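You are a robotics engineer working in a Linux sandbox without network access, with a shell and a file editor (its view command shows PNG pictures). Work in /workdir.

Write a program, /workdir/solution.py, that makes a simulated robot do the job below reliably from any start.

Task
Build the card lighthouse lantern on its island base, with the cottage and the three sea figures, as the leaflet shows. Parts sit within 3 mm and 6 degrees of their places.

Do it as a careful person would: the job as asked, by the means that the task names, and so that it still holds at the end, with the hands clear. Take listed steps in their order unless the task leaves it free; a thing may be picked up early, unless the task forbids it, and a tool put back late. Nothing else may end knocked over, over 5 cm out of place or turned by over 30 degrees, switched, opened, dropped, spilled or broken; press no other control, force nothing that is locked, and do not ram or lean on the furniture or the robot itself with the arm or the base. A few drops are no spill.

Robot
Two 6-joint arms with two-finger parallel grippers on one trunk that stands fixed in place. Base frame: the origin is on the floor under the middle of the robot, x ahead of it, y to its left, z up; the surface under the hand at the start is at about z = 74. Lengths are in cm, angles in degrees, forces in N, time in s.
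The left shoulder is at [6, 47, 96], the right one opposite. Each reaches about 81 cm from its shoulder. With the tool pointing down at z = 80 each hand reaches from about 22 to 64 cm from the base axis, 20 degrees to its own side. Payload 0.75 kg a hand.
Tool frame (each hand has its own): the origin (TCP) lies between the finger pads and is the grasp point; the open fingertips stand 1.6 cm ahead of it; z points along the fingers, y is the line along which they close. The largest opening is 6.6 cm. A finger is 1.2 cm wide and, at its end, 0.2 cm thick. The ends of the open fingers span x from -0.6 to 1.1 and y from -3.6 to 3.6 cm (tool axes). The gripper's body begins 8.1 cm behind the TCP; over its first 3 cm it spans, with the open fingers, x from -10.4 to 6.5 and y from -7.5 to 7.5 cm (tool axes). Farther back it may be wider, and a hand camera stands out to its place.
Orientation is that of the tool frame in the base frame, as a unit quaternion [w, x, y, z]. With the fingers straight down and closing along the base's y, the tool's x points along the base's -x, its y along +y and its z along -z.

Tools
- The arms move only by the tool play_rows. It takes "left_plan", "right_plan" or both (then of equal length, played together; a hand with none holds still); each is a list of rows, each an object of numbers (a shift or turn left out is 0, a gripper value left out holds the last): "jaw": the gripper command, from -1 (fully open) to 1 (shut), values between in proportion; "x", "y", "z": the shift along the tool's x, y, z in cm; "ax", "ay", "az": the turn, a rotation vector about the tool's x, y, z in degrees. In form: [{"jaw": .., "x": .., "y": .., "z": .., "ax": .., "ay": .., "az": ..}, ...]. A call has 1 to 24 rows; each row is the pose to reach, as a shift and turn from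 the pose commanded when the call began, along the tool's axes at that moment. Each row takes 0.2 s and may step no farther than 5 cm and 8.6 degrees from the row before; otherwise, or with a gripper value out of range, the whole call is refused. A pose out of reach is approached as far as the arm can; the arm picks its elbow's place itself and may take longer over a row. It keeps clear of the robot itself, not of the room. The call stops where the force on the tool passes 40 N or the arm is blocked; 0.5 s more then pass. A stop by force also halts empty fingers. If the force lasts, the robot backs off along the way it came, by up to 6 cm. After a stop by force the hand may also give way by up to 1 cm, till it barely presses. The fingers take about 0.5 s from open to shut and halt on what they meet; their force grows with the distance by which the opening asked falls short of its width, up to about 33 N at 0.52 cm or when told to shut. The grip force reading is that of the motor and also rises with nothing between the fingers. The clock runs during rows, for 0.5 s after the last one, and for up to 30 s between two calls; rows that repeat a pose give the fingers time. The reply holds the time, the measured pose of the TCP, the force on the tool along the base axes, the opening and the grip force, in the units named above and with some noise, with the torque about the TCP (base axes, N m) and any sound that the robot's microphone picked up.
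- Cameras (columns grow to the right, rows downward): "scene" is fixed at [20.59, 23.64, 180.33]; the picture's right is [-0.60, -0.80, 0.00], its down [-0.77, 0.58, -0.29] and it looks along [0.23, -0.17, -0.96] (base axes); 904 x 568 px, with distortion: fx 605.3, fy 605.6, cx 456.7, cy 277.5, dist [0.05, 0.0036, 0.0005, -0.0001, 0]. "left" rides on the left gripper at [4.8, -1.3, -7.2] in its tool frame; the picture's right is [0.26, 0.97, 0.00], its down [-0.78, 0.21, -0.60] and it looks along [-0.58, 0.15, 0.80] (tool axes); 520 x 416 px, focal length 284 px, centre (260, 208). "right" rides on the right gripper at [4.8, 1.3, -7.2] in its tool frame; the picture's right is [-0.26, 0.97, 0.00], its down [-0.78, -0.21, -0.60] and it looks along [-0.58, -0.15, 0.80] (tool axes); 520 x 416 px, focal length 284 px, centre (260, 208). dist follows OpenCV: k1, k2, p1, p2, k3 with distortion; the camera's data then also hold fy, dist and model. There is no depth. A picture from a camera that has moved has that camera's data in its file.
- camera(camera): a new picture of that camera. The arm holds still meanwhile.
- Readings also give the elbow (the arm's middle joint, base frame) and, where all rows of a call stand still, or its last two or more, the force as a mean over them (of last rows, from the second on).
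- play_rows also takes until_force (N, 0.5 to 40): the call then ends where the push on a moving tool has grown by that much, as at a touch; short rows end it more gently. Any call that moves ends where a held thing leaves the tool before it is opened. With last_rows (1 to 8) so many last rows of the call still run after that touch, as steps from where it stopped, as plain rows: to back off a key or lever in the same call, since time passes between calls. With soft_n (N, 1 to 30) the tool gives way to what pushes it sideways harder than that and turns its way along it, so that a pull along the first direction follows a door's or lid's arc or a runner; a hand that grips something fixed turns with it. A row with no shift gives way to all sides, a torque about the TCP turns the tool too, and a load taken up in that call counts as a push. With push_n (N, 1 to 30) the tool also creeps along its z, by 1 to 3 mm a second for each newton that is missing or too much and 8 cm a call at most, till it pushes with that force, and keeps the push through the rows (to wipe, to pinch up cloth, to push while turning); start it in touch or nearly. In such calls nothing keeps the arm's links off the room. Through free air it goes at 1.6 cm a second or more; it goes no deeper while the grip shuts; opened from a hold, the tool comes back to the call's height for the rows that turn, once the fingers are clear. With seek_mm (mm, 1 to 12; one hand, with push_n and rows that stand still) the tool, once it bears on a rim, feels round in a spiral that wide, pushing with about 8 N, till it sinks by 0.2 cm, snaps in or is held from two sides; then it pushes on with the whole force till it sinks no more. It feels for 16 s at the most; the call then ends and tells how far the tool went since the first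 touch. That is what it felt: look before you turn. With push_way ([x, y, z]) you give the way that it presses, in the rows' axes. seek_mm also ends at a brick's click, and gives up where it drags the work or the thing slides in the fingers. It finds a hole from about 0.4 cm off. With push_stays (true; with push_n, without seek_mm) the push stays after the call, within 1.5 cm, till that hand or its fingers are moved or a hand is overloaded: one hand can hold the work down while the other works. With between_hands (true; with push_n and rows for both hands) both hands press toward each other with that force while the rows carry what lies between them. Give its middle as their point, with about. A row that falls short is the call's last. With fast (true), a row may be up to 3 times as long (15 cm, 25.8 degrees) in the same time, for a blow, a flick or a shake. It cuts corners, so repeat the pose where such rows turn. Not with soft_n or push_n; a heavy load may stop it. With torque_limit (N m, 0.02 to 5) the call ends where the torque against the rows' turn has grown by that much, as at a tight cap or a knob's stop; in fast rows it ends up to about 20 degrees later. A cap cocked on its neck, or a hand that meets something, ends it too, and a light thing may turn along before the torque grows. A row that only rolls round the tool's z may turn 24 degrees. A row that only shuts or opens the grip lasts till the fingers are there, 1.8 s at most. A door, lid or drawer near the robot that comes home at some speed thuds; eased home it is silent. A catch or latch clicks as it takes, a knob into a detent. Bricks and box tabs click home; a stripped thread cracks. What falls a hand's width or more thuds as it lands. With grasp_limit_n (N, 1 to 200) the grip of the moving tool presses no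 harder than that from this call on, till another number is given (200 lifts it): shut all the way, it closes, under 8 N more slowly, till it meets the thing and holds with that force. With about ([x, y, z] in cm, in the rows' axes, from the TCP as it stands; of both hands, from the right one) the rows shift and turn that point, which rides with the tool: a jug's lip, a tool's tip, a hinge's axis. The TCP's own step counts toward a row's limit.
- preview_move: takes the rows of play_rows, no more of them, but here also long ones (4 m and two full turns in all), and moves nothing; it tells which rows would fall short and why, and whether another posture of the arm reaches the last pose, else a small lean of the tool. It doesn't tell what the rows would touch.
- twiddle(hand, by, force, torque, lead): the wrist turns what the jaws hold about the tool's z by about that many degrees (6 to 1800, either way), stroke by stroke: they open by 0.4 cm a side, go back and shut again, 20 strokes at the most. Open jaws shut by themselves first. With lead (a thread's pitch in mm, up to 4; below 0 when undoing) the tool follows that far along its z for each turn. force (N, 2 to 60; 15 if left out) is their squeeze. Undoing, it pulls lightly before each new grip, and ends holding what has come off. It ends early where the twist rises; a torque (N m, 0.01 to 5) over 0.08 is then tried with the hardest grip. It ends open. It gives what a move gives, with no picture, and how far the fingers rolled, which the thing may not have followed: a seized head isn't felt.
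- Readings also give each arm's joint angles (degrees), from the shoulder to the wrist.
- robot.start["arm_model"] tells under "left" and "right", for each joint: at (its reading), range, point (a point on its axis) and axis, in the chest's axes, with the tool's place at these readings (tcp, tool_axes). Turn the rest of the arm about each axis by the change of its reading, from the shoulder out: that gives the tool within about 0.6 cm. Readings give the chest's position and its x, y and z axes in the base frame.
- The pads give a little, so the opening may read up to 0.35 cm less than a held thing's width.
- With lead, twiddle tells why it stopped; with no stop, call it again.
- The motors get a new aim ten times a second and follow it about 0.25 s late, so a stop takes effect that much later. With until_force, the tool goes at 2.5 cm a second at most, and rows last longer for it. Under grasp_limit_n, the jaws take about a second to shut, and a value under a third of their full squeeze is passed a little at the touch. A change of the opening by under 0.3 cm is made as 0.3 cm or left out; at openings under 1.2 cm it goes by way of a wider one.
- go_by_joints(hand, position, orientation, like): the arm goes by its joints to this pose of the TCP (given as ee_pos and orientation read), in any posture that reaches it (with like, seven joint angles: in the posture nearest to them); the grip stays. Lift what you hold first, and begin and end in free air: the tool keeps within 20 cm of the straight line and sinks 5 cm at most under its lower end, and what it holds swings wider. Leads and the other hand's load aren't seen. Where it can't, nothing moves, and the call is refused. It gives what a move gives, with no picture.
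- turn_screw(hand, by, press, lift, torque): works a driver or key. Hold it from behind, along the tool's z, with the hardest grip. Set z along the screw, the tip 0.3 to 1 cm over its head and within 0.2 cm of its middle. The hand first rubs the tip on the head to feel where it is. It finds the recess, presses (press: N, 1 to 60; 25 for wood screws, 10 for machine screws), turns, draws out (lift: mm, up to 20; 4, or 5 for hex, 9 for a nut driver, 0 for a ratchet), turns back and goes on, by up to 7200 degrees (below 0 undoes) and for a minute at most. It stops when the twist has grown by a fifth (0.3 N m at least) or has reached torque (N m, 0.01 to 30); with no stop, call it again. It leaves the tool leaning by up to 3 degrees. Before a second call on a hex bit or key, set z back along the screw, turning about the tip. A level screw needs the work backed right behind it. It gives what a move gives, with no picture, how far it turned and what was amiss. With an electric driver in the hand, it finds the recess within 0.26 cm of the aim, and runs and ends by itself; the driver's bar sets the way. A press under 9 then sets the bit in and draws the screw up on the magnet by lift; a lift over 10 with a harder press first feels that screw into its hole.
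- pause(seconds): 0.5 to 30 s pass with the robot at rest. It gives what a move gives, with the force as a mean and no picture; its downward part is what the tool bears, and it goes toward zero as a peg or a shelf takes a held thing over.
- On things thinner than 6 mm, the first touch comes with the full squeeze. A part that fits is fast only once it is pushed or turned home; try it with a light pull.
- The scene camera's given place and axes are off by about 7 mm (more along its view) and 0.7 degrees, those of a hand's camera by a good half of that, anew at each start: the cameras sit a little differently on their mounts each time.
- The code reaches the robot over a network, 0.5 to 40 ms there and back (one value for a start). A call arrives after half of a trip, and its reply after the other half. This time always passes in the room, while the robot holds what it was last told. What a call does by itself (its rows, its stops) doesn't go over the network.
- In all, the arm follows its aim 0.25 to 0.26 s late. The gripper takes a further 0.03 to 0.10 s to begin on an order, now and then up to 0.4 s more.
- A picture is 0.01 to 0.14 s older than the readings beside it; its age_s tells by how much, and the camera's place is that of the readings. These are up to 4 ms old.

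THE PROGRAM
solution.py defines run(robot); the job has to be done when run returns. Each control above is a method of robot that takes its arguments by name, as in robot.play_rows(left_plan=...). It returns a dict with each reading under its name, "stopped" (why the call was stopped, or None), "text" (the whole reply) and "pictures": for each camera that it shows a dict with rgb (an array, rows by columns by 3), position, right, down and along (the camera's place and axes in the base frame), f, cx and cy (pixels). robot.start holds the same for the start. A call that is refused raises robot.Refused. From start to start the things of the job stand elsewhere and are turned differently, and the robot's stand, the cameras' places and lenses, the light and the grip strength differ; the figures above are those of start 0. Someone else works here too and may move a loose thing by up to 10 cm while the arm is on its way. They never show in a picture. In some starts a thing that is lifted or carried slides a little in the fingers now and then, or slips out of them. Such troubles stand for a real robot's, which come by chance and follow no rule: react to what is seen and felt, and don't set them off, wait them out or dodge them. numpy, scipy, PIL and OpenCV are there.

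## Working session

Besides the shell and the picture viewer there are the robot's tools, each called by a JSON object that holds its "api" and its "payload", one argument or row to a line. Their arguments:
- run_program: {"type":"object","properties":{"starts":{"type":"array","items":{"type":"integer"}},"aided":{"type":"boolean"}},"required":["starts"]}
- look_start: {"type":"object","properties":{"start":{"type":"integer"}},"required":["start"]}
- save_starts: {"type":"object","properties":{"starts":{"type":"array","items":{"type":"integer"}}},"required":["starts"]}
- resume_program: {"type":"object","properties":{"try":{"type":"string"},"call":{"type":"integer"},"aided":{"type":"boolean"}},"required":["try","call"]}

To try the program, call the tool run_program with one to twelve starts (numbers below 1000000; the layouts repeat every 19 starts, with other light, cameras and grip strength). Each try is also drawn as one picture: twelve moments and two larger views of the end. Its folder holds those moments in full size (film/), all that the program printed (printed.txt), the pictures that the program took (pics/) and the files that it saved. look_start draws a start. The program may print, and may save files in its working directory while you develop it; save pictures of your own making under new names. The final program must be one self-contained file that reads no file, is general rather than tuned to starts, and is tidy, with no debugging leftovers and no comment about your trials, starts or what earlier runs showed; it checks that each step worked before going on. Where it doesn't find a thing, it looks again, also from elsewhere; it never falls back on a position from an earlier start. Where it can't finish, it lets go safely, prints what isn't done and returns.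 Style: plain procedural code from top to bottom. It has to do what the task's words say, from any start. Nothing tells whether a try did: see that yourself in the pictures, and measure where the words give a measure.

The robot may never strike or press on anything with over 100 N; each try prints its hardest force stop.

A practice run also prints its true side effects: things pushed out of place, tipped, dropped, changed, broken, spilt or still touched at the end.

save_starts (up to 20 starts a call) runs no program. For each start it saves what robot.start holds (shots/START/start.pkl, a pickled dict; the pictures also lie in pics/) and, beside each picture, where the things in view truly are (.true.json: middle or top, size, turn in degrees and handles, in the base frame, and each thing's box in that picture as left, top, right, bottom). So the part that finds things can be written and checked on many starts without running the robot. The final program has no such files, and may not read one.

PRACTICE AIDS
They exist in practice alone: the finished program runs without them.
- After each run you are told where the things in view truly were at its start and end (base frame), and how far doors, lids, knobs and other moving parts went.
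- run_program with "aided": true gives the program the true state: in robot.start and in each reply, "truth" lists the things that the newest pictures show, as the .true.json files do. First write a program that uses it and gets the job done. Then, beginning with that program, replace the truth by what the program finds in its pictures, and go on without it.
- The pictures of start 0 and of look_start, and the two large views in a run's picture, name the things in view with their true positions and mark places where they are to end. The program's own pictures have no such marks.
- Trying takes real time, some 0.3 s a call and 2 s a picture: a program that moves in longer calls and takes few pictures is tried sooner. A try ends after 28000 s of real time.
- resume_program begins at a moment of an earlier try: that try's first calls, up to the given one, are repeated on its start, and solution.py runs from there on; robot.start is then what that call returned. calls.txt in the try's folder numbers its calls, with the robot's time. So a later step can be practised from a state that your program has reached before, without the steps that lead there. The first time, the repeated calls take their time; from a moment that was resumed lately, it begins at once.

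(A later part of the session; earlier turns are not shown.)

{"api": "run_program", "payload": {
  "starts": [200,201,202,203,204,205,206,207,208,209],
  "aided": true
}}

```text
start 200: the program ran to its end; ended at 1041 s after 791 calls; force stops 0; side effects: none; picture: runs/035_start200/film.png
truly, at the start (base frame, cm): widest tower drum middle [47.6, 38.7, 75.6], turned -106.0 degrees; wide tower drum middle [42.1, 27.5, 76.5], turned -166.0 degrees; medium tower drum middle [64.0, 37.7, 75.6], turned 1.0 degrees; narrow tower drum middle [55.1, 27.2, 76.5], turned 174.0 degrees; narrowest tower drum middle [76.3, 25.4, 75.6], turned -20.0 degrees; tower gallery middle [32.4, 30.3, 75.7], turned -68.0 degrees; battery tea light middle [29.6, 9.3, 75.5], turned 81.0 degrees; lantern glazing middle [58.0, 15.1, 76.9], turned -110.0 degrees; lantern dome middle [39.0, 8.8, 76.8], turned 115.0 degrees; cottage gable middle [60.5, -21.0, 78.5], turned -90.0 degrees; cottage gable middle [60.5, -30.5, 78.5], turned -90.0 degrees; cottage wall middle [53.0, -20.4, 76.9], turned -90.0 degrees; cottage wall middle [53.0, -30.4, 76.9], turned -90.0 degrees; cottage roof middle [35.2, -1.1, 77.4], turned -141.0 degrees; whale figure middle [45.0, -21.2, 77.2], turned -90.0 degrees; seahorse figure middle [45.0, -30.5, 78.1], turned -90.0 degrees
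truly, at the end (base frame, cm): widest tower drum middle [54.8, 4.1, 78.1], turned 77.0 degrees; wide tower drum middle [54.7, 4.1, 80.7], turned 63.0 degrees; medium tower drum middle [54.8, 4.1, 83.3], turned -88.0 degrees; narrow tower drum middle [54.8, 4.1, 85.9], turned 57.0 degrees; narrowest tower drum middle [54.7, 4.1, 88.5], turned -3.0 degrees; tower gallery middle [54.7, 4.1, 90.5], turned 144.0 degrees; battery tea light middle [54.7, 4.2, 92.0], turned -21.0 degrees; lantern glazing middle [54.7, 4.2, 92.5], turned -77.0 degrees; lantern dome middle [54.8, 4.2, 95.8], turned 15.0 degrees; cottage gable middle [55.0, -10.0, 79.1], turned 179.0 degrees; cottage gable middle [55.0, -4.5, 79.1], turned 179.0 degrees; cottage wall middle [53.0, -7.1, 78.5], turned -90.0 degrees; cottage wall middle [56.9, -7.2, 78.5], turned 90.0 degrees; cottage roof middle [55.0, -7.2, 82.6], turned 90.0 degrees; whale figure middle [47.9, 5.4, 77.8], turned -91.0 degrees; seahorse figure middle [47.9, -2.0, 78.7], turned -89.0 degrees
Lighthouse, cottage and figures are in place.

start 201: the program ran to its end; ended at 1073 s after 790 calls; force stops 0; side effects: none; picture: runs/035_start201/film.png
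truly, at the start (base frame, cm): widest tower drum middle [48.7, 26.2, 76.5], turned -29.0 degrees; wide tower drum middle [31.3, 31.3, 76.5], turned -104.0 degrees; medium tower drum middle [59.7, 33.3, 76.3], turned -116.0 degrees; narrow tower drum middle [31.5, 22.5, 76.5], turned -90.0 degrees; narrowest tower drum middle [28.8, 10.7, 76.5], turned -77.0 degrees; tower gallery middle [31.3, 40.8, 75.0], turned -49.0 degrees; battery tea light middle [57.2, 9.9, 76.4], turned -26.0 degrees; lantern glazing middle [50.1, 37.7, 76.5], turned -124.0 degrees; lantern dome middle [40.1, 41.5, 75.9], turned 48.0 degrees; cottage gable middle [55.5, -16.0, 78.5], turned -90.0 degrees; cottage gable middle [55.5, -25.5, 78.5], turned -90.0 degrees; cottage wall middle [48.0, -15.4, 76.9], turned -90.0 degrees; cottage wall middle [48.0, -25.4, 76.9], turned -90.0 degrees; cottage roof middle [29.8, -9.2, 77.4], turned 14.0 degrees; whale figure middle [40.0, -16.2, 77.2], turned -90.0 degrees; seahorse figure middle [40.0, -25.5, 78.1], turned -90.0 degrees
truly, at the end (base frame, cm): widest tower drum middle [49.8, 9.2, 78.1], turned -34.0 degrees; wide tower drum middle [49.8, 9.3, 80.7], turned 26.0 degrees; medium tower drum middle [49.8, 9.3, 83.3], turned -166.0 degrees; narrow tower drum middle [49.8, 9.3, 85.9], turned 58.0 degrees; narrowest tower drum middle [49.8, 9.2, 88.5], turned 54.0 degrees; tower gallery middle [49.8, 9.3, 90.5], turned 53.0 degrees; battery tea light middle [49.8, 9.3, 92.0], turned -47.0 degrees; lantern glazing middle [49.8, 9.3, 92.5], turned 94.0 degrees; lantern dome middle [49.8, 9.3, 95.8], turned 146.0 degrees; cottage gable middle [50.0, -4.9, 79.1], turned 180.0 degrees; cottage gable middle [50.0, 0.7, 79.1], turned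 180.0 degrees; cottage wall middle [48.0, -2.1, 78.5], turned -90.0 degrees; cottage wall middle [52.0, -2.1, 78.5], turned 89.0 degrees; cottage roof middle [50.0, -2.2, 82.6], turned -90.0 degrees; whale figure middle [42.8, 10.5, 77.8], turned -90.0 degrees; seahorse figure middle [42.9, 3.1, 78.7], turned -90.0 degrees
Lighthouse, cottage and figures are in place.

start 202: the program ran to its end; ended at 1175 s after 887 calls; force stops 0; side effects: none; picture: runs/035_start202/film.png
truly, at the start (base frame, cm): widest tower drum middle [46.2, 17.7, 76.5], turned -76.0 degrees; wide tower drum middle [33.3, 7.9, 76.5], turned -169.0 degrees; medium tower drum middle [48.1, 7.3, 76.5], turned 39.0 degrees; narrow tower drum middle [43.2, 32.8, 75.6], turned 78.0 degrees; narrowest tower drum middle [34.4, 27.5, 75.6], turned -61.0 degrees; tower gallery middle [55.2, 27.3, 75.0], turned -59.0 degrees; battery tea light middle [62.8, -23.5, 76.4], turned 55.0 degrees; lantern glazing middle [67.3, 18.3, 76.0], turned 90.0 degrees; lantern dome middle [30.7, -4.2, 76.4], turned 62.0 degrees; cottage gable middle [60.5, -31.0, 78.5], turned -90.0 degrees; cottage gable middle [60.5, -40.5, 78.5], turned -90.0 degrees; cottage wall middle [53.0, -30.4, 76.9], turned -90.0 degrees; cottage wall middle [53.0, -40.4, 76.9], turned -90.0 degrees; cottage roof middle [40.6, -14.4, 77.4], turned -90.0 degrees; whale figure middle [45.0, -31.2, 77.2], turned -90.0 degrees; seahorse figure middle [45.0, -40.5, 78.1], turned -90.0 degrees
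truly, at the end (base frame, cm): widest tower drum middle [54.7, -5.8, 78.1], turned 177.0 degrees; wide tower drum middle [54.7, -5.8, 80.7], turned 142.0 degrees; medium tower drum middle [54.7, -5.8, 83.3], turned -8.0 degrees; narrow tower drum middle [54.8, -5.8, 85.9], turned -71.0 degrees; narrowest tower drum middle [54.7, -5.8, 88.5], turned 106.0 degrees; tower gallery middle [54.8, -5.8, 90.5], turned -169.0 degrees; battery tea light middle [54.8, -5.8, 92.0], turned 36.0 degrees; lantern glazing middle [54.8, -5.8, 92.5], turned 104.0 degrees; lantern dome middle [54.7, -5.8, 95.8], turned -79.0 degrees; cottage gable middle [54.9, -19.9, 79.1], turned 180.0 degrees; cottage gable middle [54.9, -14.4, 79.1], turned 179.0 degrees; cottage wall middle [52.9, -17.1, 78.5], turned -90.0 degrees; cottage wall middle [56.9, -17.2, 78.5], turned -90.0 degrees; cottage roof middle [54.9, -17.1, 82.6], turned 90.0 degrees; whale figure middle [48.0, -4.5, 77.8], turned -90.0 degrees; seahorse figure middle [47.9, -12.0, 78.7], turned -90.0 degrees
Lighthouse, cottage and figures are in place.

start 203: the program ran to its end; ended at 1153 s after 850 calls; force stops 0; side effects: none; picture: runs/035_start203/film.png
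truly, at the start (base frame, cm): widest tower drum middle [59.8, 18.0, 76.5], turned -90.0 degrees; wide tower drum middle [47.5, 36.4, 75.6], turned 60.0 degrees; medium tower drum middle [51.2, 15.9, 76.5], turned 19.0 degrees; narrow tower drum middle [31.0, 12.6, 76.2], turned -108.0 degrees; narrowest tower drum middle [65.2, 36.7, 75.6], turned 144.0 degrees; tower gallery middle [31.5, 29.2, 75.8], turned -90.0 degrees; battery tea light middle [67.0, 26.0, 75.2], turned -83.0 degrees; lantern glazing middle [40.5, 27.1, 76.9], turned 29.0 degrees; lantern dome middle [52.0, 24.3, 76.8], turned -117.0 degrees; cottage gable middle [60.5, -21.0, 78.5], turned -90.0 degrees; cottage gable middle [60.5, -30.5, 78.5], turned -90.0 degrees; cottage wall middle [53.0, -20.4, 76.9], turned -90.0 degrees; cottage wall middle [53.0, -30.4, 76.9], turned -90.0 degrees; cottage roof middle [37.9, 2.8, 77.4], turned -23.0 degrees; whale figure middle [45.0, -21.2, 77.2], turned -90.0 degrees; seahorse figure middle [45.0, -30.5, 78.1], turned -90.0 degrees
truly, at the end (base frame, cm): widest tower drum middle [54.8, 4.3, 78.1], turned -75.0 degrees; wide tower drum middle [54.8, 4.3, 80.7], turned 154.0 degrees; medium tower drum middle [54.8, 4.3, 83.3], turned 81.0 degrees; narrow tower drum middle [54.8, 4.3, 85.9], turned 28.0 degrees; narrowest tower drum middle [54.8, 4.3, 88.5], turned 163.0 degrees; tower gallery middle [54.9, 4.3, 90.5], turned 35.0 degrees; battery tea light middle [54.9, 4.2, 92.0], turned 164.0 degrees; lantern glazing middle [54.8, 4.3, 92.5], turned 135.0 degrees; lantern dome middle [54.8, 4.3, 95.8], turned -38.0 degrees; cottage gable middle [55.0, -9.9, 79.1], turned 180.0 degrees; cottage gable middle [55.0, -4.3, 79.1], turned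 180.0 degrees; cottage wall middle [53.0, -7.1, 78.5], turned -90.0 degrees; cottage wall middle [56.9, -7.1, 78.5], turned 90.0 degrees; cottage roof middle [55.0, -7.2, 82.6], turned -90.0 degrees; whale figure middle [47.9, 5.5, 77.8], turned -90.0 degrees; seahorse figure middle [47.9, -1.9, 78.7], turned -90.0 degrees
Lighthouse, cottage and figures are in place.

start 204: the program ran to its end; ended at 1148 s after 885 calls; force stops 0; side effects: none; picture: runs/035_start204/film.png
truly, at the start (base frame, cm): widest tower drum middle [60.1, 16.2, 76.5], turned 164.0 degrees; wide tower drum middle [54.5, 39.8, 75.6], turned 10.0 degrees; medium tower drum middle [41.5, 37.1, 75.6], turned 4.0 degrees; narrow tower drum middle [40.5, 6.6, 76.5], turned 151.0 degrees; narrowest tower drum middle [71.8, 30.3, 75.6], turned 115.0 degrees; tower gallery middle [31.6, 37.3, 75.0], turned -112.0 degrees; battery tea light middle [53.0, 15.9, 76.4], turned -40.0 degrees; lantern glazing middle [52.8, 24.7, 76.9], turned 101.0 degrees; lantern dome middle [43.2, 19.7, 76.8], turned -100.0 degrees; cottage gable middle [60.5, -21.0, 78.5], turned -90.0 degrees; cottage gable middle [60.5, -30.5, 78.5], turned -90.0 degrees; cottage wall middle [53.0, -20.4, 76.9], turned -90.0 degrees; cottage wall middle [53.0, -30.4, 76.9], turned -90.0 degrees; cottage roof middle [35.9, -10.5, 77.4], turned -120.0 degrees; whale figure middle [45.0, -21.1, 77.2], turned -90.0 degrees; seahorse figure middle [45.0, -30.5, 78.1], turned -90.0 degrees
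truly, at the end (base frame, cm): widest tower drum middle [54.7, 4.2, 78.1], turned 150.0 degrees; wide tower drum middle [54.7, 4.2, 80.7], turned 84.0 degrees; medium tower drum middle [54.7, 4.2, 83.3], turned 144.0 degrees; narrow tower drum middle [54.7, 4.2, 85.9], turned -119.0 degrees; narrowest tower drum middle [54.7, 4.2, 88.5], turned 87.0 degrees; tower gallery middle [54.7, 4.2, 90.5], turned 53.0 degrees; battery tea light middle [54.8, 4.3, 92.0], turned 49.0 degrees; lantern glazing middle [54.7, 4.2, 92.5], turned 177.0 degrees; lantern dome middle [54.6, 4.2, 95.8], turned 124.0 degrees; cottage gable middle [55.0, -9.9, 79.1], turned -180.0 degrees; cottage gable middle [55.0, -4.3, 79.1], turned -180.0 degrees; cottage wall middle [53.0, -7.1, 78.5], turned -90.0 degrees; cottage wall middle [57.0, -7.1, 78.5], turned 90.0 degrees; cottage roof middle [55.0, -7.2, 82.6], turned 90.0 degrees; whale figure middle [47.9, 5.5, 77.8], turned -90.0 degrees; seahorse figure middle [47.9, -2.1, 78.7], turned -90.0 degrees
Lighthouse, cottage and figures are in place.

start 205: the program ran to its end; ended at 1043 s after 805 calls; force stops 0; side effects: none; picture: runs/035_start205/film.png
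truly, at the start (base frame, cm): widest tower drum middle [59.8, 18.0, 76.5], turned -90.0 degrees; wide tower drum middle [57.4, 38.5, 75.6], turned -95.0 degrees; medium tower drum middle [52.1, 28.7, 76.5], turned 24.0 degrees; narrow tower drum middle [33.0, 17.0, 76.5], turned 57.0 degrees; narrowest tower drum middle [52.0, 17.5, 76.5], turned -90.0 degrees; tower gallery middle [39.2, 25.3, 75.9], turned -69.0 degrees; battery tea light middle [29.9, -15.1, 75.5], turned 91.0 degrees; lantern glazing middle [49.4, 38.6, 76.0], turned 127.0 degrees; lantern dome middle [44.2, 17.5, 76.8], turned -90.0 degrees; cottage gable middle [60.5, -21.0, 78.5], turned -90.0 degrees; cottage gable middle [60.5, -30.5, 78.5], turned -90.0 degrees; cottage wall middle [53.0, -20.4, 76.9], turned -90.0 degrees; cottage wall middle [53.0, -30.4, 76.9], turned -90.0 degrees; cottage roof middle [35.9, 0.4, 77.4], turned -126.0 degrees; whale figure middle [45.0, -21.1, 77.2], turned -90.0 degrees; seahorse figure middle [45.0, -30.5, 78.1], turned -90.0 degrees
truly, at the end (base frame, cm): widest tower drum middle [54.7, 4.2, 78.1], turned -135.0 degrees; wide tower drum middle [54.8, 4.2, 80.7], turned 145.0 degrees; medium tower drum middle [54.8, 4.2, 83.3], turned -112.0 degrees; narrow tower drum middle [54.8, 4.3, 85.9], turned -65.0 degrees; narrowest tower drum middle [54.8, 4.3, 88.5], turned 178.0 degrees; tower gallery middle [54.8, 4.4, 90.5], turned 156.0 degrees; battery tea light middle [54.8, 4.3, 92.0], turned 106.0 degrees; lantern glazing middle [54.8, 4.3, 92.5], turned -37.0 degrees; lantern dome middle [54.8, 4.3, 95.8], turned 150.0 degrees; cottage gable middle [55.0, -9.9, 79.1], turned 179.0 degrees; cottage gable middle [55.0, -4.4, 79.1], turned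 179.0 degrees; cottage wall middle [53.0, -7.1, 78.5], turned -90.0 degrees; cottage wall middle [57.0, -7.1, 78.5], turned 90.0 degrees; cottage roof middle [55.0, -7.1, 82.6], turned 90.0 degrees; whale figure middle [48.0, 5.5, 77.8], turned -90.0 degrees; seahorse figure middle [48.0, -1.9, 78.7], turned -90.0 degrees
Lighthouse, cottage and figures are in place.

start 206: the program ran to its end; ended at 1242 s after 997 calls; force stops 0; side effects: none; picture: runs/035_start206/film.png
truly, at the start (base frame, cm): widest tower drum middle [42.1, 38.9, 75.6], turned -94.0 degrees; wide tower drum middle [69.2, 34.3, 75.6], turned 56.0 degrees; medium tower drum middle [60.7, 17.6, 76.5], turned -35.0 degrees; narrow tower drum middle [40.9, 18.0, 76.5], turned -176.0 degrees; narrowest tower drum middle [52.0, 17.5, 76.5], turned -90.0 degrees; tower gallery middle [35.0, 28.2, 75.9], turned -170.0 degrees; battery tea light middle [34.6, 16.4, 76.4], turned -84.0 degrees; lantern glazing middle [46.5, 24.8, 76.9], turned -117.0 degrees; lantern dome middle [30.6, 9.6, 76.3], turned 102.0 degrees; cottage gable middle [60.5, -21.0, 78.5], turned -90.0 degrees; cottage gable middle [60.5, -30.5, 78.5], turned -90.0 degrees; cottage wall middle [53.0, -20.4, 76.9], turned -90.0 degrees; cottage wall middle [53.0, -30.4, 76.9], turned -90.0 degrees; cottage roof middle [36.8, -0.1, 77.4], turned 83.0 degrees; whale figure middle [45.0, -21.2, 77.2], turned -90.0 degrees; seahorse figure middle [45.0, -30.5, 78.1], turned -90.0 degrees
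truly, at the end (base frame, cm): widest tower drum middle [54.8, 4.3, 78.1], turned 51.0 degrees; wide tower drum middle [54.8, 4.3, 80.7], turned 27.0 degrees; medium tower drum middle [54.8, 4.2, 83.3], turned -34.0 degrees; narrow tower drum middle [54.8, 4.2, 85.9], turned -58.0 degrees; narrowest tower drum middle [54.8, 4.2, 88.5], turned -29.0 degrees; tower gallery middle [54.7, 4.2, 90.5], turned -6.0 degrees; battery tea light middle [54.7, 4.2, 92.0], turned 50.0 degrees; lantern glazing middle [54.7, 4.2, 92.5], turned -13.0 degrees; lantern dome middle [54.7, 4.2, 95.8], turned -126.0 degrees; cottage gable middle [55.0, -9.9, 79.1], turned 180.0 degrees; cottage gable middle [55.0, -4.4, 79.1], turned -180.0 degrees; cottage wall middle [53.0, -7.2, 78.5], turned -90.0 degrees; cottage wall middle [57.0, -7.2, 78.5], turned 90.0 degrees; cottage roof middle [55.0, -7.1, 82.6], turned 90.0 degrees; whale figure middle [48.0, 5.5, 77.8], turned -90.0 degrees; seahorse figure middle [48.0, -1.9, 78.7], turned -90.0 degrees
Setback: the roof does not go in
Setback: the roof does not go in
Setback: the drum3 is not where it was
Lighthouse, cottage and figures are in place.

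start 207: the program ran to its end; ended at 1024 s after 788 calls; force stops 0; side effects: none; picture: runs/035_start207/film.png
truly, at the start (base frame, cm): widest tower drum middle [59.8, 18.0, 76.5], turned -90.0 degrees; wide tower drum middle [32.2, 10.4, 76.5], turned 85.0 degrees; medium tower drum middle [44.4, 18.5, 76.5], turned -69.0 degrees; narrow tower drum middle [36.5, 17.5, 76.5], turned -90.0 degrees; narrowest tower drum middle [61.4, 29.8, 76.5], turned 46.0 degrees; tower gallery middle [36.0, 31.4, 75.8], turned 70.0 degrees; battery tea light middle [33.7, -15.0, 76.4], turned 53.0 degrees; lantern glazing middle [40.5, 39.1, 76.0], turned 86.0 degrees; lantern dome middle [51.3, 33.1, 76.0], turned -87.0 degrees; cottage gable middle [60.5, -21.0, 78.5], turned -90.0 degrees; cottage gable middle [60.5, -30.5, 78.5], turned -90.0 degrees; cottage wall middle [53.0, -20.4, 76.9], turned -90.0 degrees; cottage wall middle [53.0, -30.4, 76.9], turned -90.0 degrees; cottage roof middle [32.8, -2.9, 76.9], turned -90.0 degrees; whale figure middle [45.0, -21.1, 77.2], turned -90.0 degrees; seahorse figure middle [45.0, -30.5, 78.1], turned -90.0 degrees
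truly, at the end (base frame, cm): widest tower drum middle [54.7, 4.2, 78.1], turned -75.0 degrees; wide tower drum middle [54.7, 4.2, 80.7], turned -139.0 degrees; medium tower drum middle [54.8, 4.2, 83.3], turned 39.0 degrees; narrow tower drum middle [54.8, 4.3, 85.9], turned 132.0 degrees; narrowest tower drum middle [54.7, 4.3, 88.5], turned 76.0 degrees; tower gallery middle [54.7, 4.3, 90.5], turned -60.0 degrees; battery tea light middle [54.7, 4.4, 92.0], turned 83.0 degrees; lantern glazing middle [54.7, 4.3, 92.5], turned -161.0 degrees; lantern dome middle [54.7, 4.2, 95.8], turned 140.0 degrees; cottage gable middle [55.0, -9.9, 79.1], turned -179.0 degrees; cottage gable middle [55.0, -4.4, 79.1], turned -179.0 degrees; cottage wall middle [52.9, -7.2, 78.5], turned -90.0 degrees; cottage wall middle [56.9, -7.1, 78.5], turned -90.0 degrees; cottage roof middle [55.0, -7.2, 82.6], turned -90.0 degrees; whale figure middle [48.0, 5.6, 77.8], turned -90.0 degrees; seahorse figure middle [48.0, -1.9, 78.7], turned -90.0 degrees
Setback: the drum4 was not gripped
Setback: the drum4 is not where it was
Lighthouse, cottage and figures are in place.

start 208: the program ran to its end; ended at 1069 s after 797 calls; force stops 0; side effects: none; picture: runs/035_start208/film.png
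truly, at the start (base frame, cm): widest tower drum middle [54.8, 18.0, 76.5], turned -90.0 degrees; wide tower drum middle [30.9, 37.9, 75.6], turned -42.0 degrees; medium tower drum middle [59.9, 34.5, 75.6], turned 27.0 degrees; narrow tower drum middle [28.1, 22.0, 76.5], turned 140.0 degrees; narrowest tower drum middle [40.2, 27.4, 76.5], turned -47.0 degrees; tower gallery middle [51.2, 39.9, 75.0], turned 163.0 degrees; battery tea light middle [54.0, 26.7, 76.4], turned 114.0 degrees; lantern glazing middle [47.3, 27.0, 76.9], turned -90.0 degrees; lantern dome middle [31.0, -0.1, 76.8], turned 128.0 degrees; cottage gable middle [55.5, -21.0, 78.5], turned -90.0 degrees; cottage gable middle [55.5, -30.5, 78.5], turned -90.0 degrees; cottage wall middle [48.0, -20.4, 76.9], turned -90.0 degrees; cottage wall middle [48.0, -30.4, 76.9], turned -90.0 degrees; cottage roof middle [33.4, -12.4, 77.4], turned -55.0 degrees; whale figure middle [40.0, -21.2, 77.2], turned -90.0 degrees; seahorse figure middle [40.0, -30.5, 78.1], turned -90.0 degrees
truly, at the end (base frame, cm): widest tower drum middle [49.7, 4.2, 78.1], turned -118.0 degrees; wide tower drum middle [49.7, 4.3, 80.7], turned 158.0 degrees; medium tower drum middle [49.7, 4.2, 83.3], turned -31.0 degrees; narrow tower drum middle [49.7, 4.2, 85.9], turned 21.0 degrees; narrowest tower drum middle [49.7, 4.2, 88.5], turned 176.0 degrees; tower gallery middle [49.7, 4.2, 90.5], turned -2.0 degrees; battery tea light middle [49.6, 4.2, 92.0], turned -7.0 degrees; lantern glazing middle [49.7, 4.1, 92.5], turned 119.0 degrees; lantern dome middle [49.6, 4.1, 95.8], turned 64.0 degrees; cottage gable middle [49.9, -10.0, 79.1], turned 179.0 degrees; cottage gable middle [49.9, -4.4, 79.1], turned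 179.0 degrees; cottage wall middle [47.9, -7.1, 78.5], turned 90.0 degrees; cottage wall middle [51.9, -7.2, 78.5], turned 90.0 degrees; cottage roof middle [49.9, -7.2, 82.6], turned 90.0 degrees; whale figure middle [42.9, 5.5, 77.8], turned -90.0 degrees; seahorse figure middle [42.9, -2.0, 78.7], turned -90.0 degrees
Lighthouse, cottage and figures are in place.

start 209: the program ran to its end; ended at 1129 s after 860 calls; force stops 0; side effects: none; picture: runs/035_start209/film.png
truly, at the start (base frame, cm): widest tower drum middle [59.7, 20.5, 76.5], turned 91.0 degrees; wide tower drum middle [41.6, 32.8, 76.5], turned -122.0 degrees; medium tower drum middle [66.2, 30.6, 76.1], turned 91.0 degrees; narrow tower drum middle [33.2, 15.8, 76.5], turned 128.0 degrees; narrowest tower drum middle [63.6, 42.6, 75.6], turned 69.0 degrees; tower gallery middle [30.5, 30.7, 75.5], turned 175.0 degrees; battery tea light middle [59.0, 35.7, 76.4], turned -156.0 degrees; lantern glazing middle [35.8, 42.7, 76.0], turned -170.0 degrees; lantern dome middle [46.8, 21.0, 76.8], turned -16.0 degrees; cottage gable middle [60.5, -16.0, 78.5], turned -90.0 degrees; cottage gable middle [60.5, -25.5, 78.5], turned -90.0 degrees; cottage wall middle [53.0, -15.4, 76.9], turned -90.0 degrees; cottage wall middle [53.0, -25.4, 76.9], turned -90.0 degrees; cottage roof middle [39.2, -4.4, 77.4], turned 32.0 degrees; whale figure middle [45.0, -16.2, 77.2], turned -90.0 degrees; seahorse figure middle [45.0, -25.5, 78.1], turned -90.0 degrees
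truly, at the end (base frame, cm): widest tower drum middle [54.8, 9.2, 78.1], turned 76.0 degrees; wide tower drum middle [54.8, 9.2, 80.7], turned -5.0 degrees; medium tower drum middle [54.8, 9.2, 83.3], turned 79.0 degrees; narrow tower drum middle [54.8, 9.2, 85.9], turned -20.0 degrees; narrowest tower drum middle [54.9, 9.1, 88.5], turned -6.0 degrees; tower gallery middle [54.9, 9.1, 90.5], turned -16.0 degrees; battery tea light middle [54.9, 9.1, 92.0], turned -75.0 degrees; lantern glazing middle [55.0, 9.1, 92.5], turned 1.0 degrees; lantern dome middle [54.9, 9.1, 95.8], turned 92.0 degrees; cottage gable middle [55.0, -5.0, 79.1], turned 180.0 degrees; cottage gable middle [55.0, 0.5, 79.1], turned 180.0 degrees; cottage wall middle [53.0, -2.2, 78.5], turned -90.0 degrees; cottage wall middle [57.0, -2.3, 78.5], turned -90.0 degrees; cottage roof middle [55.0, -2.1, 82.6], turned -90.0 degrees; whale figure middle [47.9, 10.4, 77.8], turned -90.0 degrees; seahorse figure middle [48.0, 3.0, 78.7], turned -90.0 degrees
Lighthouse, cottage and figures are in place.
```

```bash
cd /workdir; grep -H TROUBLE runs/035*/log.txt | cut -c1-220; cat tmp/lg.sh; grep -n -i "roof" runs/035_start206/log.txt | cut -c1-200 | head -70
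```

```text
runs/035_start206/log.txt:311|415|721 TROUBLE the roof does not go in
runs/035_start206/log.txt:384|476|843 TROUBLE the roof does not go in
runs/035_start206/log.txt:546|658|1084 TROUBLE the drum3 is not where it was
runs/035_start207/log.txt:379|520|769 TROUBLE the drum4 was not gripped
runs/035_start207/log.txt:382|528|777 TROUBLE the drum4 is not where it was
#!/bin/bash
# lg.sh run_start [pattern-to-start] [exclude] [end pattern]
IFS=_ read r s <<< "$1"
f=$(ls -d /workdir/runs/$(printf %03d $r)_start${s:-*} | head -1)/log.txt
sed -n "/${2:-PLAN}/,/${4:-END}/{p;/${4:-END}/q}" $f | grep -v -E "${3:- sight | PIC |travel|identify|steer}" | cut -c1-170
8:5|6|32   identify [36.25 1.75 76.70] False roof 0.87 0.09
9:5|6|33   sight left roof 0.94 130 [0.00 -0.05 -0.08 -0.26 -0.10 -0.03] sd [1.10 0.84 0.35 4.00 4.00 4.31]
12:5|6|53   identify [37.00 -5.25 76.70] False roof 0.57 0.01
67:14|48|149   sight right roof 0.86 122 [0.08 -0.10 -0.15 2.09 -0.21 -0.07] sd [0.04 0.08 0.11 0.53 0.48 0.46]
86:16|54|172 FOUND roof [36.78 -0.56 77.28] [-0.09 1.26 172.46] 0.87 ([36.8, -0.1, 77.4], 83.0, 0)
103:16|54|174   outlook roof 0.42
497:227|328|573 PLAN roof 0.41 right 30.00 True [54.72 -7.94 80.11]
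502:231|338|579   sight right roof 0.71 87 [-0.04 0.10 0.09 -0.34 0.40 -0.29] sd [0.03 0.05 0.05 0.44 0.37 0.33]
503:231|338|579   sight right roof 0.70 84 [-0.01 0.02 0.05 -0.09 0.17 -0.11] sd [0.02 0.02 0.05 0.35 0.27 0.26]
510:235|342|581   sight right roof 0.69 59 [-0.04 0.03 0.05 0.36 -0.07 -0.02] sd [0.02 0.03 0.04 0.30 0.24 0.24]
511:235|342|581   sight right roof 0.69 56 [-0.01 0.01 0.03 0.23 -0.02 0.03] sd [0.01 0.02 0.04 0.24 0.21 0.21]
521:239|350|591   gripped roof 1.56
532:247|362|608   sight right roof 0.78 90 [-0.06 0.03 0.27 -0.38 0.39 0.28] sd [0.20 0.09 0.17 2.14 3.55 2.14]
533:247|362|608   sight left roof 0.91 86 [0.04 -0.03 -0.12 0.42 -0.53 0.36] sd [0.04 0.05 0.07 0.39 0.36 0.37]
534:247|362|608   seen roof [0.55 0.59 -3.03] [0.88 -0.92 -0.02] ([54.8, -7.1, 87.2], 90.0, 0)
542:255|371|617   sight right roof 0.79 92 [-0.00 -0.01 0.07 -0.26 0.26 -0.13] sd [0.01 0.01 0.03 0.28 0.27 0.28]
543:255|371|617   sight left roof 0.81 79 [0.01 -0.00 -0.07 0.18 -0.40 0.08] sd [0.03 0.04 0.04 0.25 0.25 0.24]
544:255|371|617   seen roof [-0.05 -0.04 0.11] [-0.15 -0.15 0.04] ([55.0, -6.9, 84.0], 90.0, 1)
546:256|372|619   dipped roof [-0.20 -0.08 -0.40]
559:265|377|638   sight right roof 0.78 90 [0.04 -0.02 0.06 3.30 -0.49 -0.16] sd [0.14 0.06 0.12 1.51 2.51 1.51]
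560:265|377|638   sight left roof 0.75 63 [0.00 0.01 -0.01 -0.61 -0.63 -0.30] sd [0.03 0.04 0.06 0.39 0.35 0.36]
561:265|377|638   seen roof [-0.24 -0.16 0.11] [-3.09 0.41 0.63] ([55.1, -6.9, 84.1], 89.0, 3)
570:273|385|647   sight right roof 0.75 87 [0.00 -0.02 0.02 0.38 0.17 0.10] sd [0.01 0.01 0.03 0.30 0.28 0.30]
571:273|385|647   sight left roof 0.73 60 [-0.02 -0.00 -0.05 -0.26 -0.24 -0.02] sd [0.03 0.04 0.04 0.26 0.25 0.25]
572:273|385|647   seen roof [0.03 -0.03 -0.01] [-0.07 -0.08 0.04] ([54.9, -6.9, 84.2], 90.0, 1)
574:274|387|649   dipped roof [-0.01 -0.04 -0.45]
588:283|392|669   sight right roof 0.76 91 [-0.01 0.05 0.14 -1.48 0.23 -0.40] sd [0.14 0.06 0.12 1.52 2.51 1.52]
589:283|392|669   sight left roof 0.85 64 [0.01 -0.01 -0.10 0.27 -0.77 0.19] sd [0.03 0.04 0.06 0.38 0.35 0.36]
590:283|392|669   seen roof [-0.20 0.05 -0.36] [0.65 0.14 0.63] ([55.2, -6.9, 84.5], 89.0, 1)
597:288|397|675   sight right roof 0.76 90 [0.00 0.00 0.05 -0.46 0.26 -0.10] sd [0.01 0.01 0.03 0.28 0.28 0.29]
598:288|397|675   sight left roof 0.77 64 [-0.00 -0.00 -0.08 0.09 -0.39 0.06] sd [0.03 0.03 0.03 0.25 0.24 0.24]
599:288|397|675   seen roof [-0.02 0.00 0.06] [0.11 -0.15 -0.00] ([54.9, -7.0, 84.1], 90.0, 1)
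601:289|398|677   dipped roof [-0.06 0.03 -0.38]
615:298|404|697   sight right roof 0.75 88 [0.00 0.00 0.08 -0.15 0.14 -0.02] sd [0.14 0.06 0.12 1.51 2.51 1.51]
616:298|404|697   sight left roof 0.87 66 [0.01 -0.01 -0.02 0.50 -0.78 0.27] sd [0.03 0.03 0.06 0.38 0.35 0.36]
617:298|404|697   seen roof [-0.23 0.09 -0.38] [-0.44 0.27 0.30] ([55.2, -7.0, 84.5], 90.0, 2)
625:303|408|703   sight right roof 0.78 90 [-0.00 -0.01 0.03 -0.29 0.28 -0.06] sd [0.01 0.01 0.03 0.29 0.27 0.29]
626:303|408|703   sight left roof 0.76 71 [-0.01 -0.01 -0.07 0.12 -0.39 0.13] sd [0.03 0.03 0.03 0.25 0.24 0.24]
627:303|408|703   seen roof [0.00 -0.01 -0.03] [0.13 -0.10 -0.03] ([54.9, -6.9, 84.2], 90.0, 1)
629:304|410|705   dipped roof [-0.07 -0.00 -0.42]
637:311|415|721 TROUBLE the roof does not go in
648:319|423|733   sight right roof 0.78 94 [0.01 -0.01 0.10 -0.46 -0.14 -0.04] sd [0.20 0.08 0.17 2.13 3.54 2.13]
649:319|423|733   sight left roof 0.94 76 [-0.01 -0.01 -0.11 0.47 -0.75 0.41] sd [0.04 0.04 0.06 0.38 0.35 0.37]
650:319|423|733   seen roof [0.42 0.38 -3.10] [0.44 0.40 -0.29] ([54.8, -7.0, 87.2], 90.0, 1)
657:324|428|738   sight right roof 0.77 92 [0.00 -0.01 0.06 -0.23 0.23 -0.14] sd [0.01 0.01 0.03 0.28 0.27 0.28]
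658:324|428|738   sight left roof 0.82 78 [0.01 -0.00 -0.06 0.16 -0.45 0.02] sd [0.03 0.04 0.03 0.25 0.24 0.24]
659:324|428|738   seen roof [-0.01 0.01 -0.12] [0.00 0.40 -0.02] ([54.9, -7.0, 84.3], 90.0, 2)
661:325|429|739   dipped roof [-0.07 0.01 -0.38]
663:326|430|742   dipped roof [-0.21 -0.09 -0.41]
676:335|435|760   sight right roof 0.76 91 [0.03 -0.07 0.09 1.98 -0.50 0.28] sd [0.14 0.06 0.12 1.51 2.51 1.51]
677:335|435|760   sight left roof 0.73 66 [0.01 0.01 0.06 -0.46 -0.66 -0.24] sd [0.03 0.04 0.06 0.38 0.35 0.36]
678:335|435|760   seen roof [-0.19 0.10 -0.04] [-1.47 0.95 0.24] ([55.1, -7.1, 84.3], 90.0, 2)
686:343|443|769   sight right roof 0.79 95 [-0.00 -0.03 -0.00 0.33 0.24 0.13] sd [0.01 0.01 0.03 0.29 0.28 0.29]
687:343|443|769   sight left roof 0.74 57 [-0.04 -0.00 -0.09 -0.15 -0.12 0.01] sd [0.03 0.04 0.04 0.25 0.24 0.24]
688:343|443|769   seen roof [0.04 0.02 0.04] [0.04 -0.06 0.06] ([54.9, -7.0, 84.1], 90.0, 1)
690:344|445|771   dipped roof [-0.05 -0.04 -0.47]
703:353|450|790   sight right roof 0.77 96 [0.02 0.06 0.11 -1.42 -0.48 -0.34] sd [0.14 0.06 0.12 1.52 2.51 1.52]
704:353|450|790   sight left roof 0.79 73 [-0.00 -0.00 -0.06 0.54 -0.74 0.07] sd [0.03 0.04 0.06 0.37 0.35 0.35]
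705:353|450|790   seen roof [-0.31 -0.06 -0.06] [0.49 1.01 0.43] ([55.2, -6.9, 84.2], 90.0, 2)
712:358|454|796   sight right roof 0.77 95 [0.00 0.00 0.04 -0.43 0.23 -0.04] sd [0.01 0.01 0.03 0.29 0.29 0.29]
713:358|454|796   sight left roof 0.79 65 [0.00 -0.00 -0.09 0.20 -0.38 0.04] sd [0.03 0.03 0.03 0.25 0.25 0.24]
714:358|454|796   seen roof [-0.02 0.00 0.04] [0.25 -0.14 -0.37] ([54.9, -7.0, 84.1], 91.0, 1)
716:359|456|797   dipped roof [-0.12 -0.01 -0.40]
729:368|461|816   sight right roof 0.77 95 [0.02 0.00 0.11 -0.30 -0.29 -0.27] sd [0.14 0.06 0.12 1.52 2.51 1.51]
730:368|461|817   sight left roof 0.81 68 [0.03 -0.01 0.07 0.61 -1.00 0.06] sd [0.03 0.04 0.06 0.37 0.35 0.35]
731:368|461|817   seen roof [-0.37 0.01 -0.39] [-0.39 1.02 0.25] ([55.3, -6.9, 84.6], 90.0, 3)
739:376|469|826   sight right roof 0.80 97 [-0.01 -0.00 -0.01 -0.33 0.44 0.03] sd [0.01 0.01 0.03 0.29 0.28 0.29]
740:376|469|826   sight left roof 0.77 70 [-0.02 0.00 -0.14 0.12 -0.37 0.06] sd [0.03 0.03 0.03 0.25 0.24 0.25]
741:376|469|826   seen roof [0.03 -0.05 0.06] [-0.10 -0.25 0.15] ([54.9, -7.0, 84.0], 90.0, 1)
743:377|471|828   dipped roof [-0.05 -0.06 -0.41]
```

View /workdir/runs/035_start206/film.png

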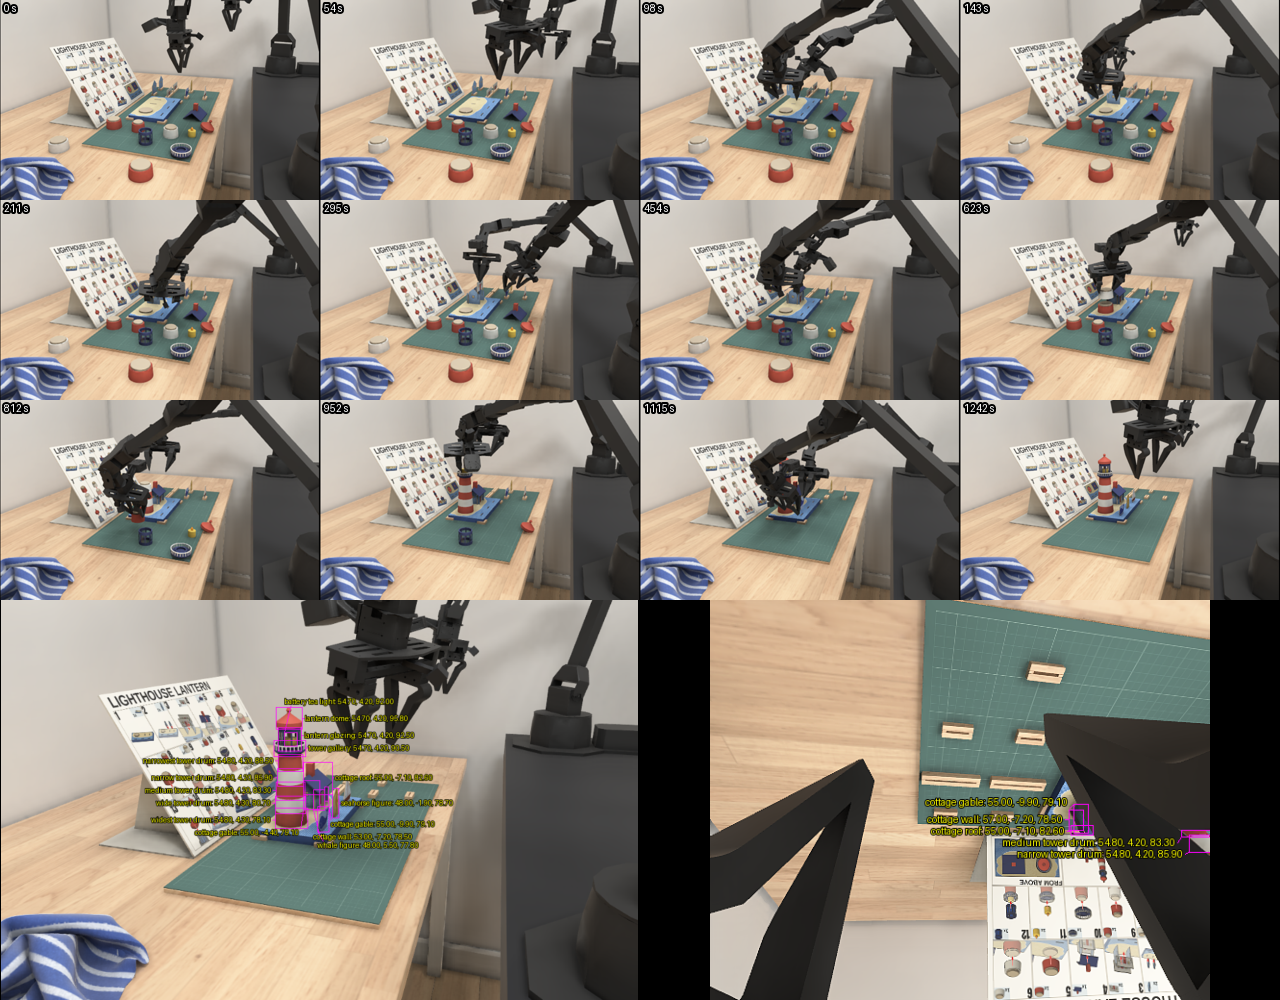

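```bash
cd /workdir; sed -n 535,640p runs/035_start206/log.txt | grep -v -E " sight | PIC " | cut -c1-170 | head -70; echo ....; sed -n 843,900p runs/035_start206/log.txt | head -0; grep -n "" runs/035_start206/log.txt | sed -n 745,830p | grep -v -E " sight | PIC " | cut -c1-170
```

```text
250|367|612    steer [0.06 0.03 0.04] [-0.01 0.08 -0.11 0.12 0.16 -0.19]
253|371|616    steer [-0.02 -0.03 0.12] [0.02 0.07 -0.21 0.05 0.35 -0.19]
255|371|617   seen roof [-0.05 -0.04 0.11] [-0.15 -0.15 0.04] ([55.0, -6.9, 84.0], 90.0, 1)
256|372|619     ease [-0.00 0.63 0.00 0.00 -0.00 0.00] [-0.03 -0.30 -0.04 -0.23 -0.26 0.38]
256|372|619   dipped roof [-0.20 -0.08 -0.40]
257|373|622     stir 0 [-0.17 -0.25 -0.36]
258|374|624     stir 1 [-0.11 -0.29 -0.36]
259|374|627     stir 2 [-0.02 -0.05 -0.35]
260|375|629     stir 3 [0.06 0.35 -0.34]
261|376|632     stir 4 [-0.06 0.32 -0.34]
262|377|634     stir 5 [-0.19 -0.00 -0.35]
263|377|636     ease [0.00 -0.88 0.00 0.00 0.00 0.00] [-0.01 0.58 -0.03 0.19 -0.02 -0.01]
265|377|638   seen roof [-0.24 -0.16 0.11] [-3.09 0.41 0.63] ([55.1, -6.9, 84.1], 89.0, 3)
268|382|642    steer [0.03 0.07 0.14] [0.03 -0.06 -0.13 0.05 0.12 -0.10]
271|385|646    steer [0.03 -0.04 -0.01] [-0.01 -0.12 -0.01 0.06 0.00 -0.16]
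273|385|647   seen roof [0.03 -0.03 -0.01] [-0.07 -0.08 0.04] ([54.9, -6.9, 84.2], 90.0, 1)
274|387|649     ease [-0.00 0.75 0.00 0.00 -0.00 0.00] [0.01 -0.42 0.04 -0.12 -0.05 0.11]
274|387|649   dipped roof [-0.01 -0.04 -0.45]
275|388|651     stir 0 [-0.10 -0.20 -0.44]
276|388|654     stir 1 [-0.06 -0.40 -0.43]
277|389|656     stir 2 [0.07 -0.15 -0.46]
278|390|659     stir 3 [0.07 0.13 -0.42]
279|391|661     stir 4 [0.03 0.30 -0.38]
280|391|663     stir 5 [-0.19 0.18 -0.45]
281|392|666     ease [0.00 -0.79 0.00 0.00 0.00 0.00] [0.00 0.18 -0.02 0.18 -0.24 -0.03]
283|392|669   seen roof [-0.20 0.05 -0.36] [0.65 0.14 0.63] ([55.2, -6.9, 84.5], 89.0, 1)
286|397|673    steer [-0.02 -0.01 0.03] [0.05 -0.14 0.01 -0.10 0.06 -0.07]
288|397|675   seen roof [-0.02 0.00 0.06] [0.11 -0.15 -0.00] ([54.9, -7.0, 84.1], 90.0, 1)
289|398|677     ease [-0.00 0.68 0.00 0.00 -0.00 0.00] [-0.01 -0.36 0.05 -0.12 -0.05 0.10]
289|398|677   dipped roof [-0.06 0.03 -0.38]
290|399|680     stir 0 [-0.12 -0.15 -0.38]
291|400|682     stir 1 [-0.02 -0.28 -0.39]
292|401|685     stir 2 [0.00 -0.24 -0.39]
293|401|688     stir 3 [0.06 0.19 -0.37]
294|402|690     stir 4 [-0.04 0.27 -0.37]
295|403|693     stir 5 [-0.16 0.16 -0.37]
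296|404|696     ease [0.00 -0.86 0.00 0.00 0.00 0.00] [-0.00 0.22 -0.06 0.11 -0.22 -0.00]
298|404|697   seen roof [-0.23 0.09 -0.38] [-0.44 0.27 0.30] ([55.2, -7.0, 84.5], 90.0, 2)
301|408|701    steer [0.00 0.00 -0.05] [0.06 -0.18 0.20 -0.19 -0.13 0.05]
303|408|703   seen roof [0.00 -0.01 -0.03] [0.13 -0.10 -0.03] ([54.9, -6.9, 84.2], 90.0, 1)
304|410|705     ease [-0.00 0.76 0.00 0.00 -0.00 0.00] [-0.01 -0.38 0.04 -0.16 -0.10 0.09]
304|410|705   dipped roof [-0.07 -0.00 -0.42]
305|410|707     stir 0 [-0.11 -0.19 -0.42]
306|411|709     stir 1 [-0.04 -0.28 -0.42]
307|412|712     stir 2 [-0.02 -0.23 -0.42]
308|412|714     stir 3 [0.05 0.17 -0.38]
309|413|716     stir 4 [0.02 0.28 -0.34]
310|414|719     stir 5 [-0.26 0.16 -0.41]
311|415|721     ease [0.00 -0.82 0.00 0.00 0.00 0.00] [-0.01 0.27 -0.11 0.03 0.10 0.04]
311|415|721 TROUBLE the roof does not go in
312|417|724 travel right [47.22 45.59 54.24 -25.47 60.50 -127.58] 1
313|418|725   watch 2.08 [-2.57 14.43 9.29] None
313|418|726   watch 1.48 [-2.57 14.43 9.29] None
....
745:379|472|832     stir 1 [-0.04 -0.37 -0.39]
746:380|473|834     stir 2 [0.02 -0.12 -0.42]
747:381|474|837     stir 3 [0.05 0.08 -0.37]
748:382|474|839     stir 4 [0.01 0.20 -0.37]
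749:383|475|841     stir 5 [-0.23 0.08 -0.41]
750:384|476|843     ease [0.00 -0.82 0.00 0.00 0.00 0.00] [0.02 0.48 0.01 0.22 -0.08 -0.10]
751:384|476|843 TROUBLE the roof does not go in
752:385|478|846 travel right [46.54 46.90 51.28 -22.53 63.21 -130.32] 1
753:386|479|847   watch 2.10 [-2.57 14.43 9.29] None
754:386|479|847   watch 1.50 [-2.57 14.43 9.29] None
755:386|479|847   watch 1.54 [-2.57 15.96 5.29] 1
764:392|484|854   seen roof [0.43 0.42 -2.96] [-0.75 0.07 -0.46] ([54.9, -7.1, 87.1], 90.0, 1)
765:395|489|858    steer [-0.04 -0.04 0.06] [0.02 0.04 -0.26 0.10 0.45 0.02]
773:397|489|860   seen roof [-0.00 -0.04 0.05] [-0.04 0.11 -0.34] ([54.9, -7.0, 84.1], 90.0, 1)
774:398|490|862     ease [-0.00 0.68 0.00 0.00 -0.00 0.00] [0.01 -0.41 0.05 -0.17 -0.10 0.22]
775:398|490|862   dipped roof [-0.07 -0.05 -0.45]
776:399|491|864     stir 0 [-0.18 -0.31 -0.42]
777:400|492|866     stir 1 [-0.09 -0.42 -0.40]
778:401|492|869     stir 2 [0.09 -0.04 -0.36]
779:402|493|871     stir 3 [0.08 0.22 -0.36]
780:403|494|874     stir 4 [0.02 0.39 -0.39]
781:404|495|876     stir 5 [-0.32 0.05 -0.44]
782:405|495|879     ease [0.00 -0.79 0.00 0.00 0.00 0.00] [0.02 0.21 0.02 0.08 -0.27 0.01]
791:407|495|881   seen roof [-0.41 -0.05 -0.32] [-0.88 1.60 -0.26] ([55.3, -6.9, 84.5], 90.0, 3)
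792:410|500|887    steer [0.04 -0.02 0.14] [0.07 -0.11 -0.08 -0.19 0.28 0.03]
800:412|500|888   seen roof [0.05 -0.03 0.13] [-0.10 -0.46 0.18] ([54.9, -7.0, 84.0], 90.0, 1)
801:413|501|890     ease [-0.00 0.61 0.00 0.00 -0.00 0.00] [0.00 -0.41 0.01 -0.12 0.00 0.09]
802:413|501|890   dipped roof [-0.00 -0.01 -0.46]
803:414|502|892     stir 0 [-0.07 -0.21 -0.46]
804:415|503|894     stir 1 [-0.02 -0.42 -0.41]
805:416|504|897     stir 2 [0.04 -0.20 -0.41]
806:417|504|899     stir 3 [0.08 0.14 -0.36]
807:418|505|901     stir 4 [0.02 0.28 -0.29]
808:419|506|904     stir 5 [-0.30 0.13 -0.39]
809:420|507|906     ease [0.00 -0.84 0.00 0.00 0.00 0.00] [0.02 0.60 -0.19 0.14 0.13 -0.07]
817:422|507|908   seen roof [-0.32 0.13 -0.06] [-0.46 0.65 0.21] ([55.2, -7.1, 84.2], 90.0, 2)
818:425|511|911    steer [0.02 0.03 0.13] [0.03 -0.16 -0.20 -0.05 0.29 -0.13]
826:427|511|913   seen roof [0.01 0.03 0.15] [0.21 -0.07 0.06] ([54.9, -7.0, 84.0], 90.0, 2)
827:428|512|914     ease [-0.00 0.60 0.00 0.00 -0.00 0.00] [-0.01 -0.39 -0.05 -0.11 -0.05 0.09]
828:428|512|914   dipped roof [-0.08 0.01 -0.47]
829:429|513|917     stir 0 [-0.16 -0.15 -0.49]
830:430|514|919     stir 1 [-0.09 -0.36 -0.45]
```

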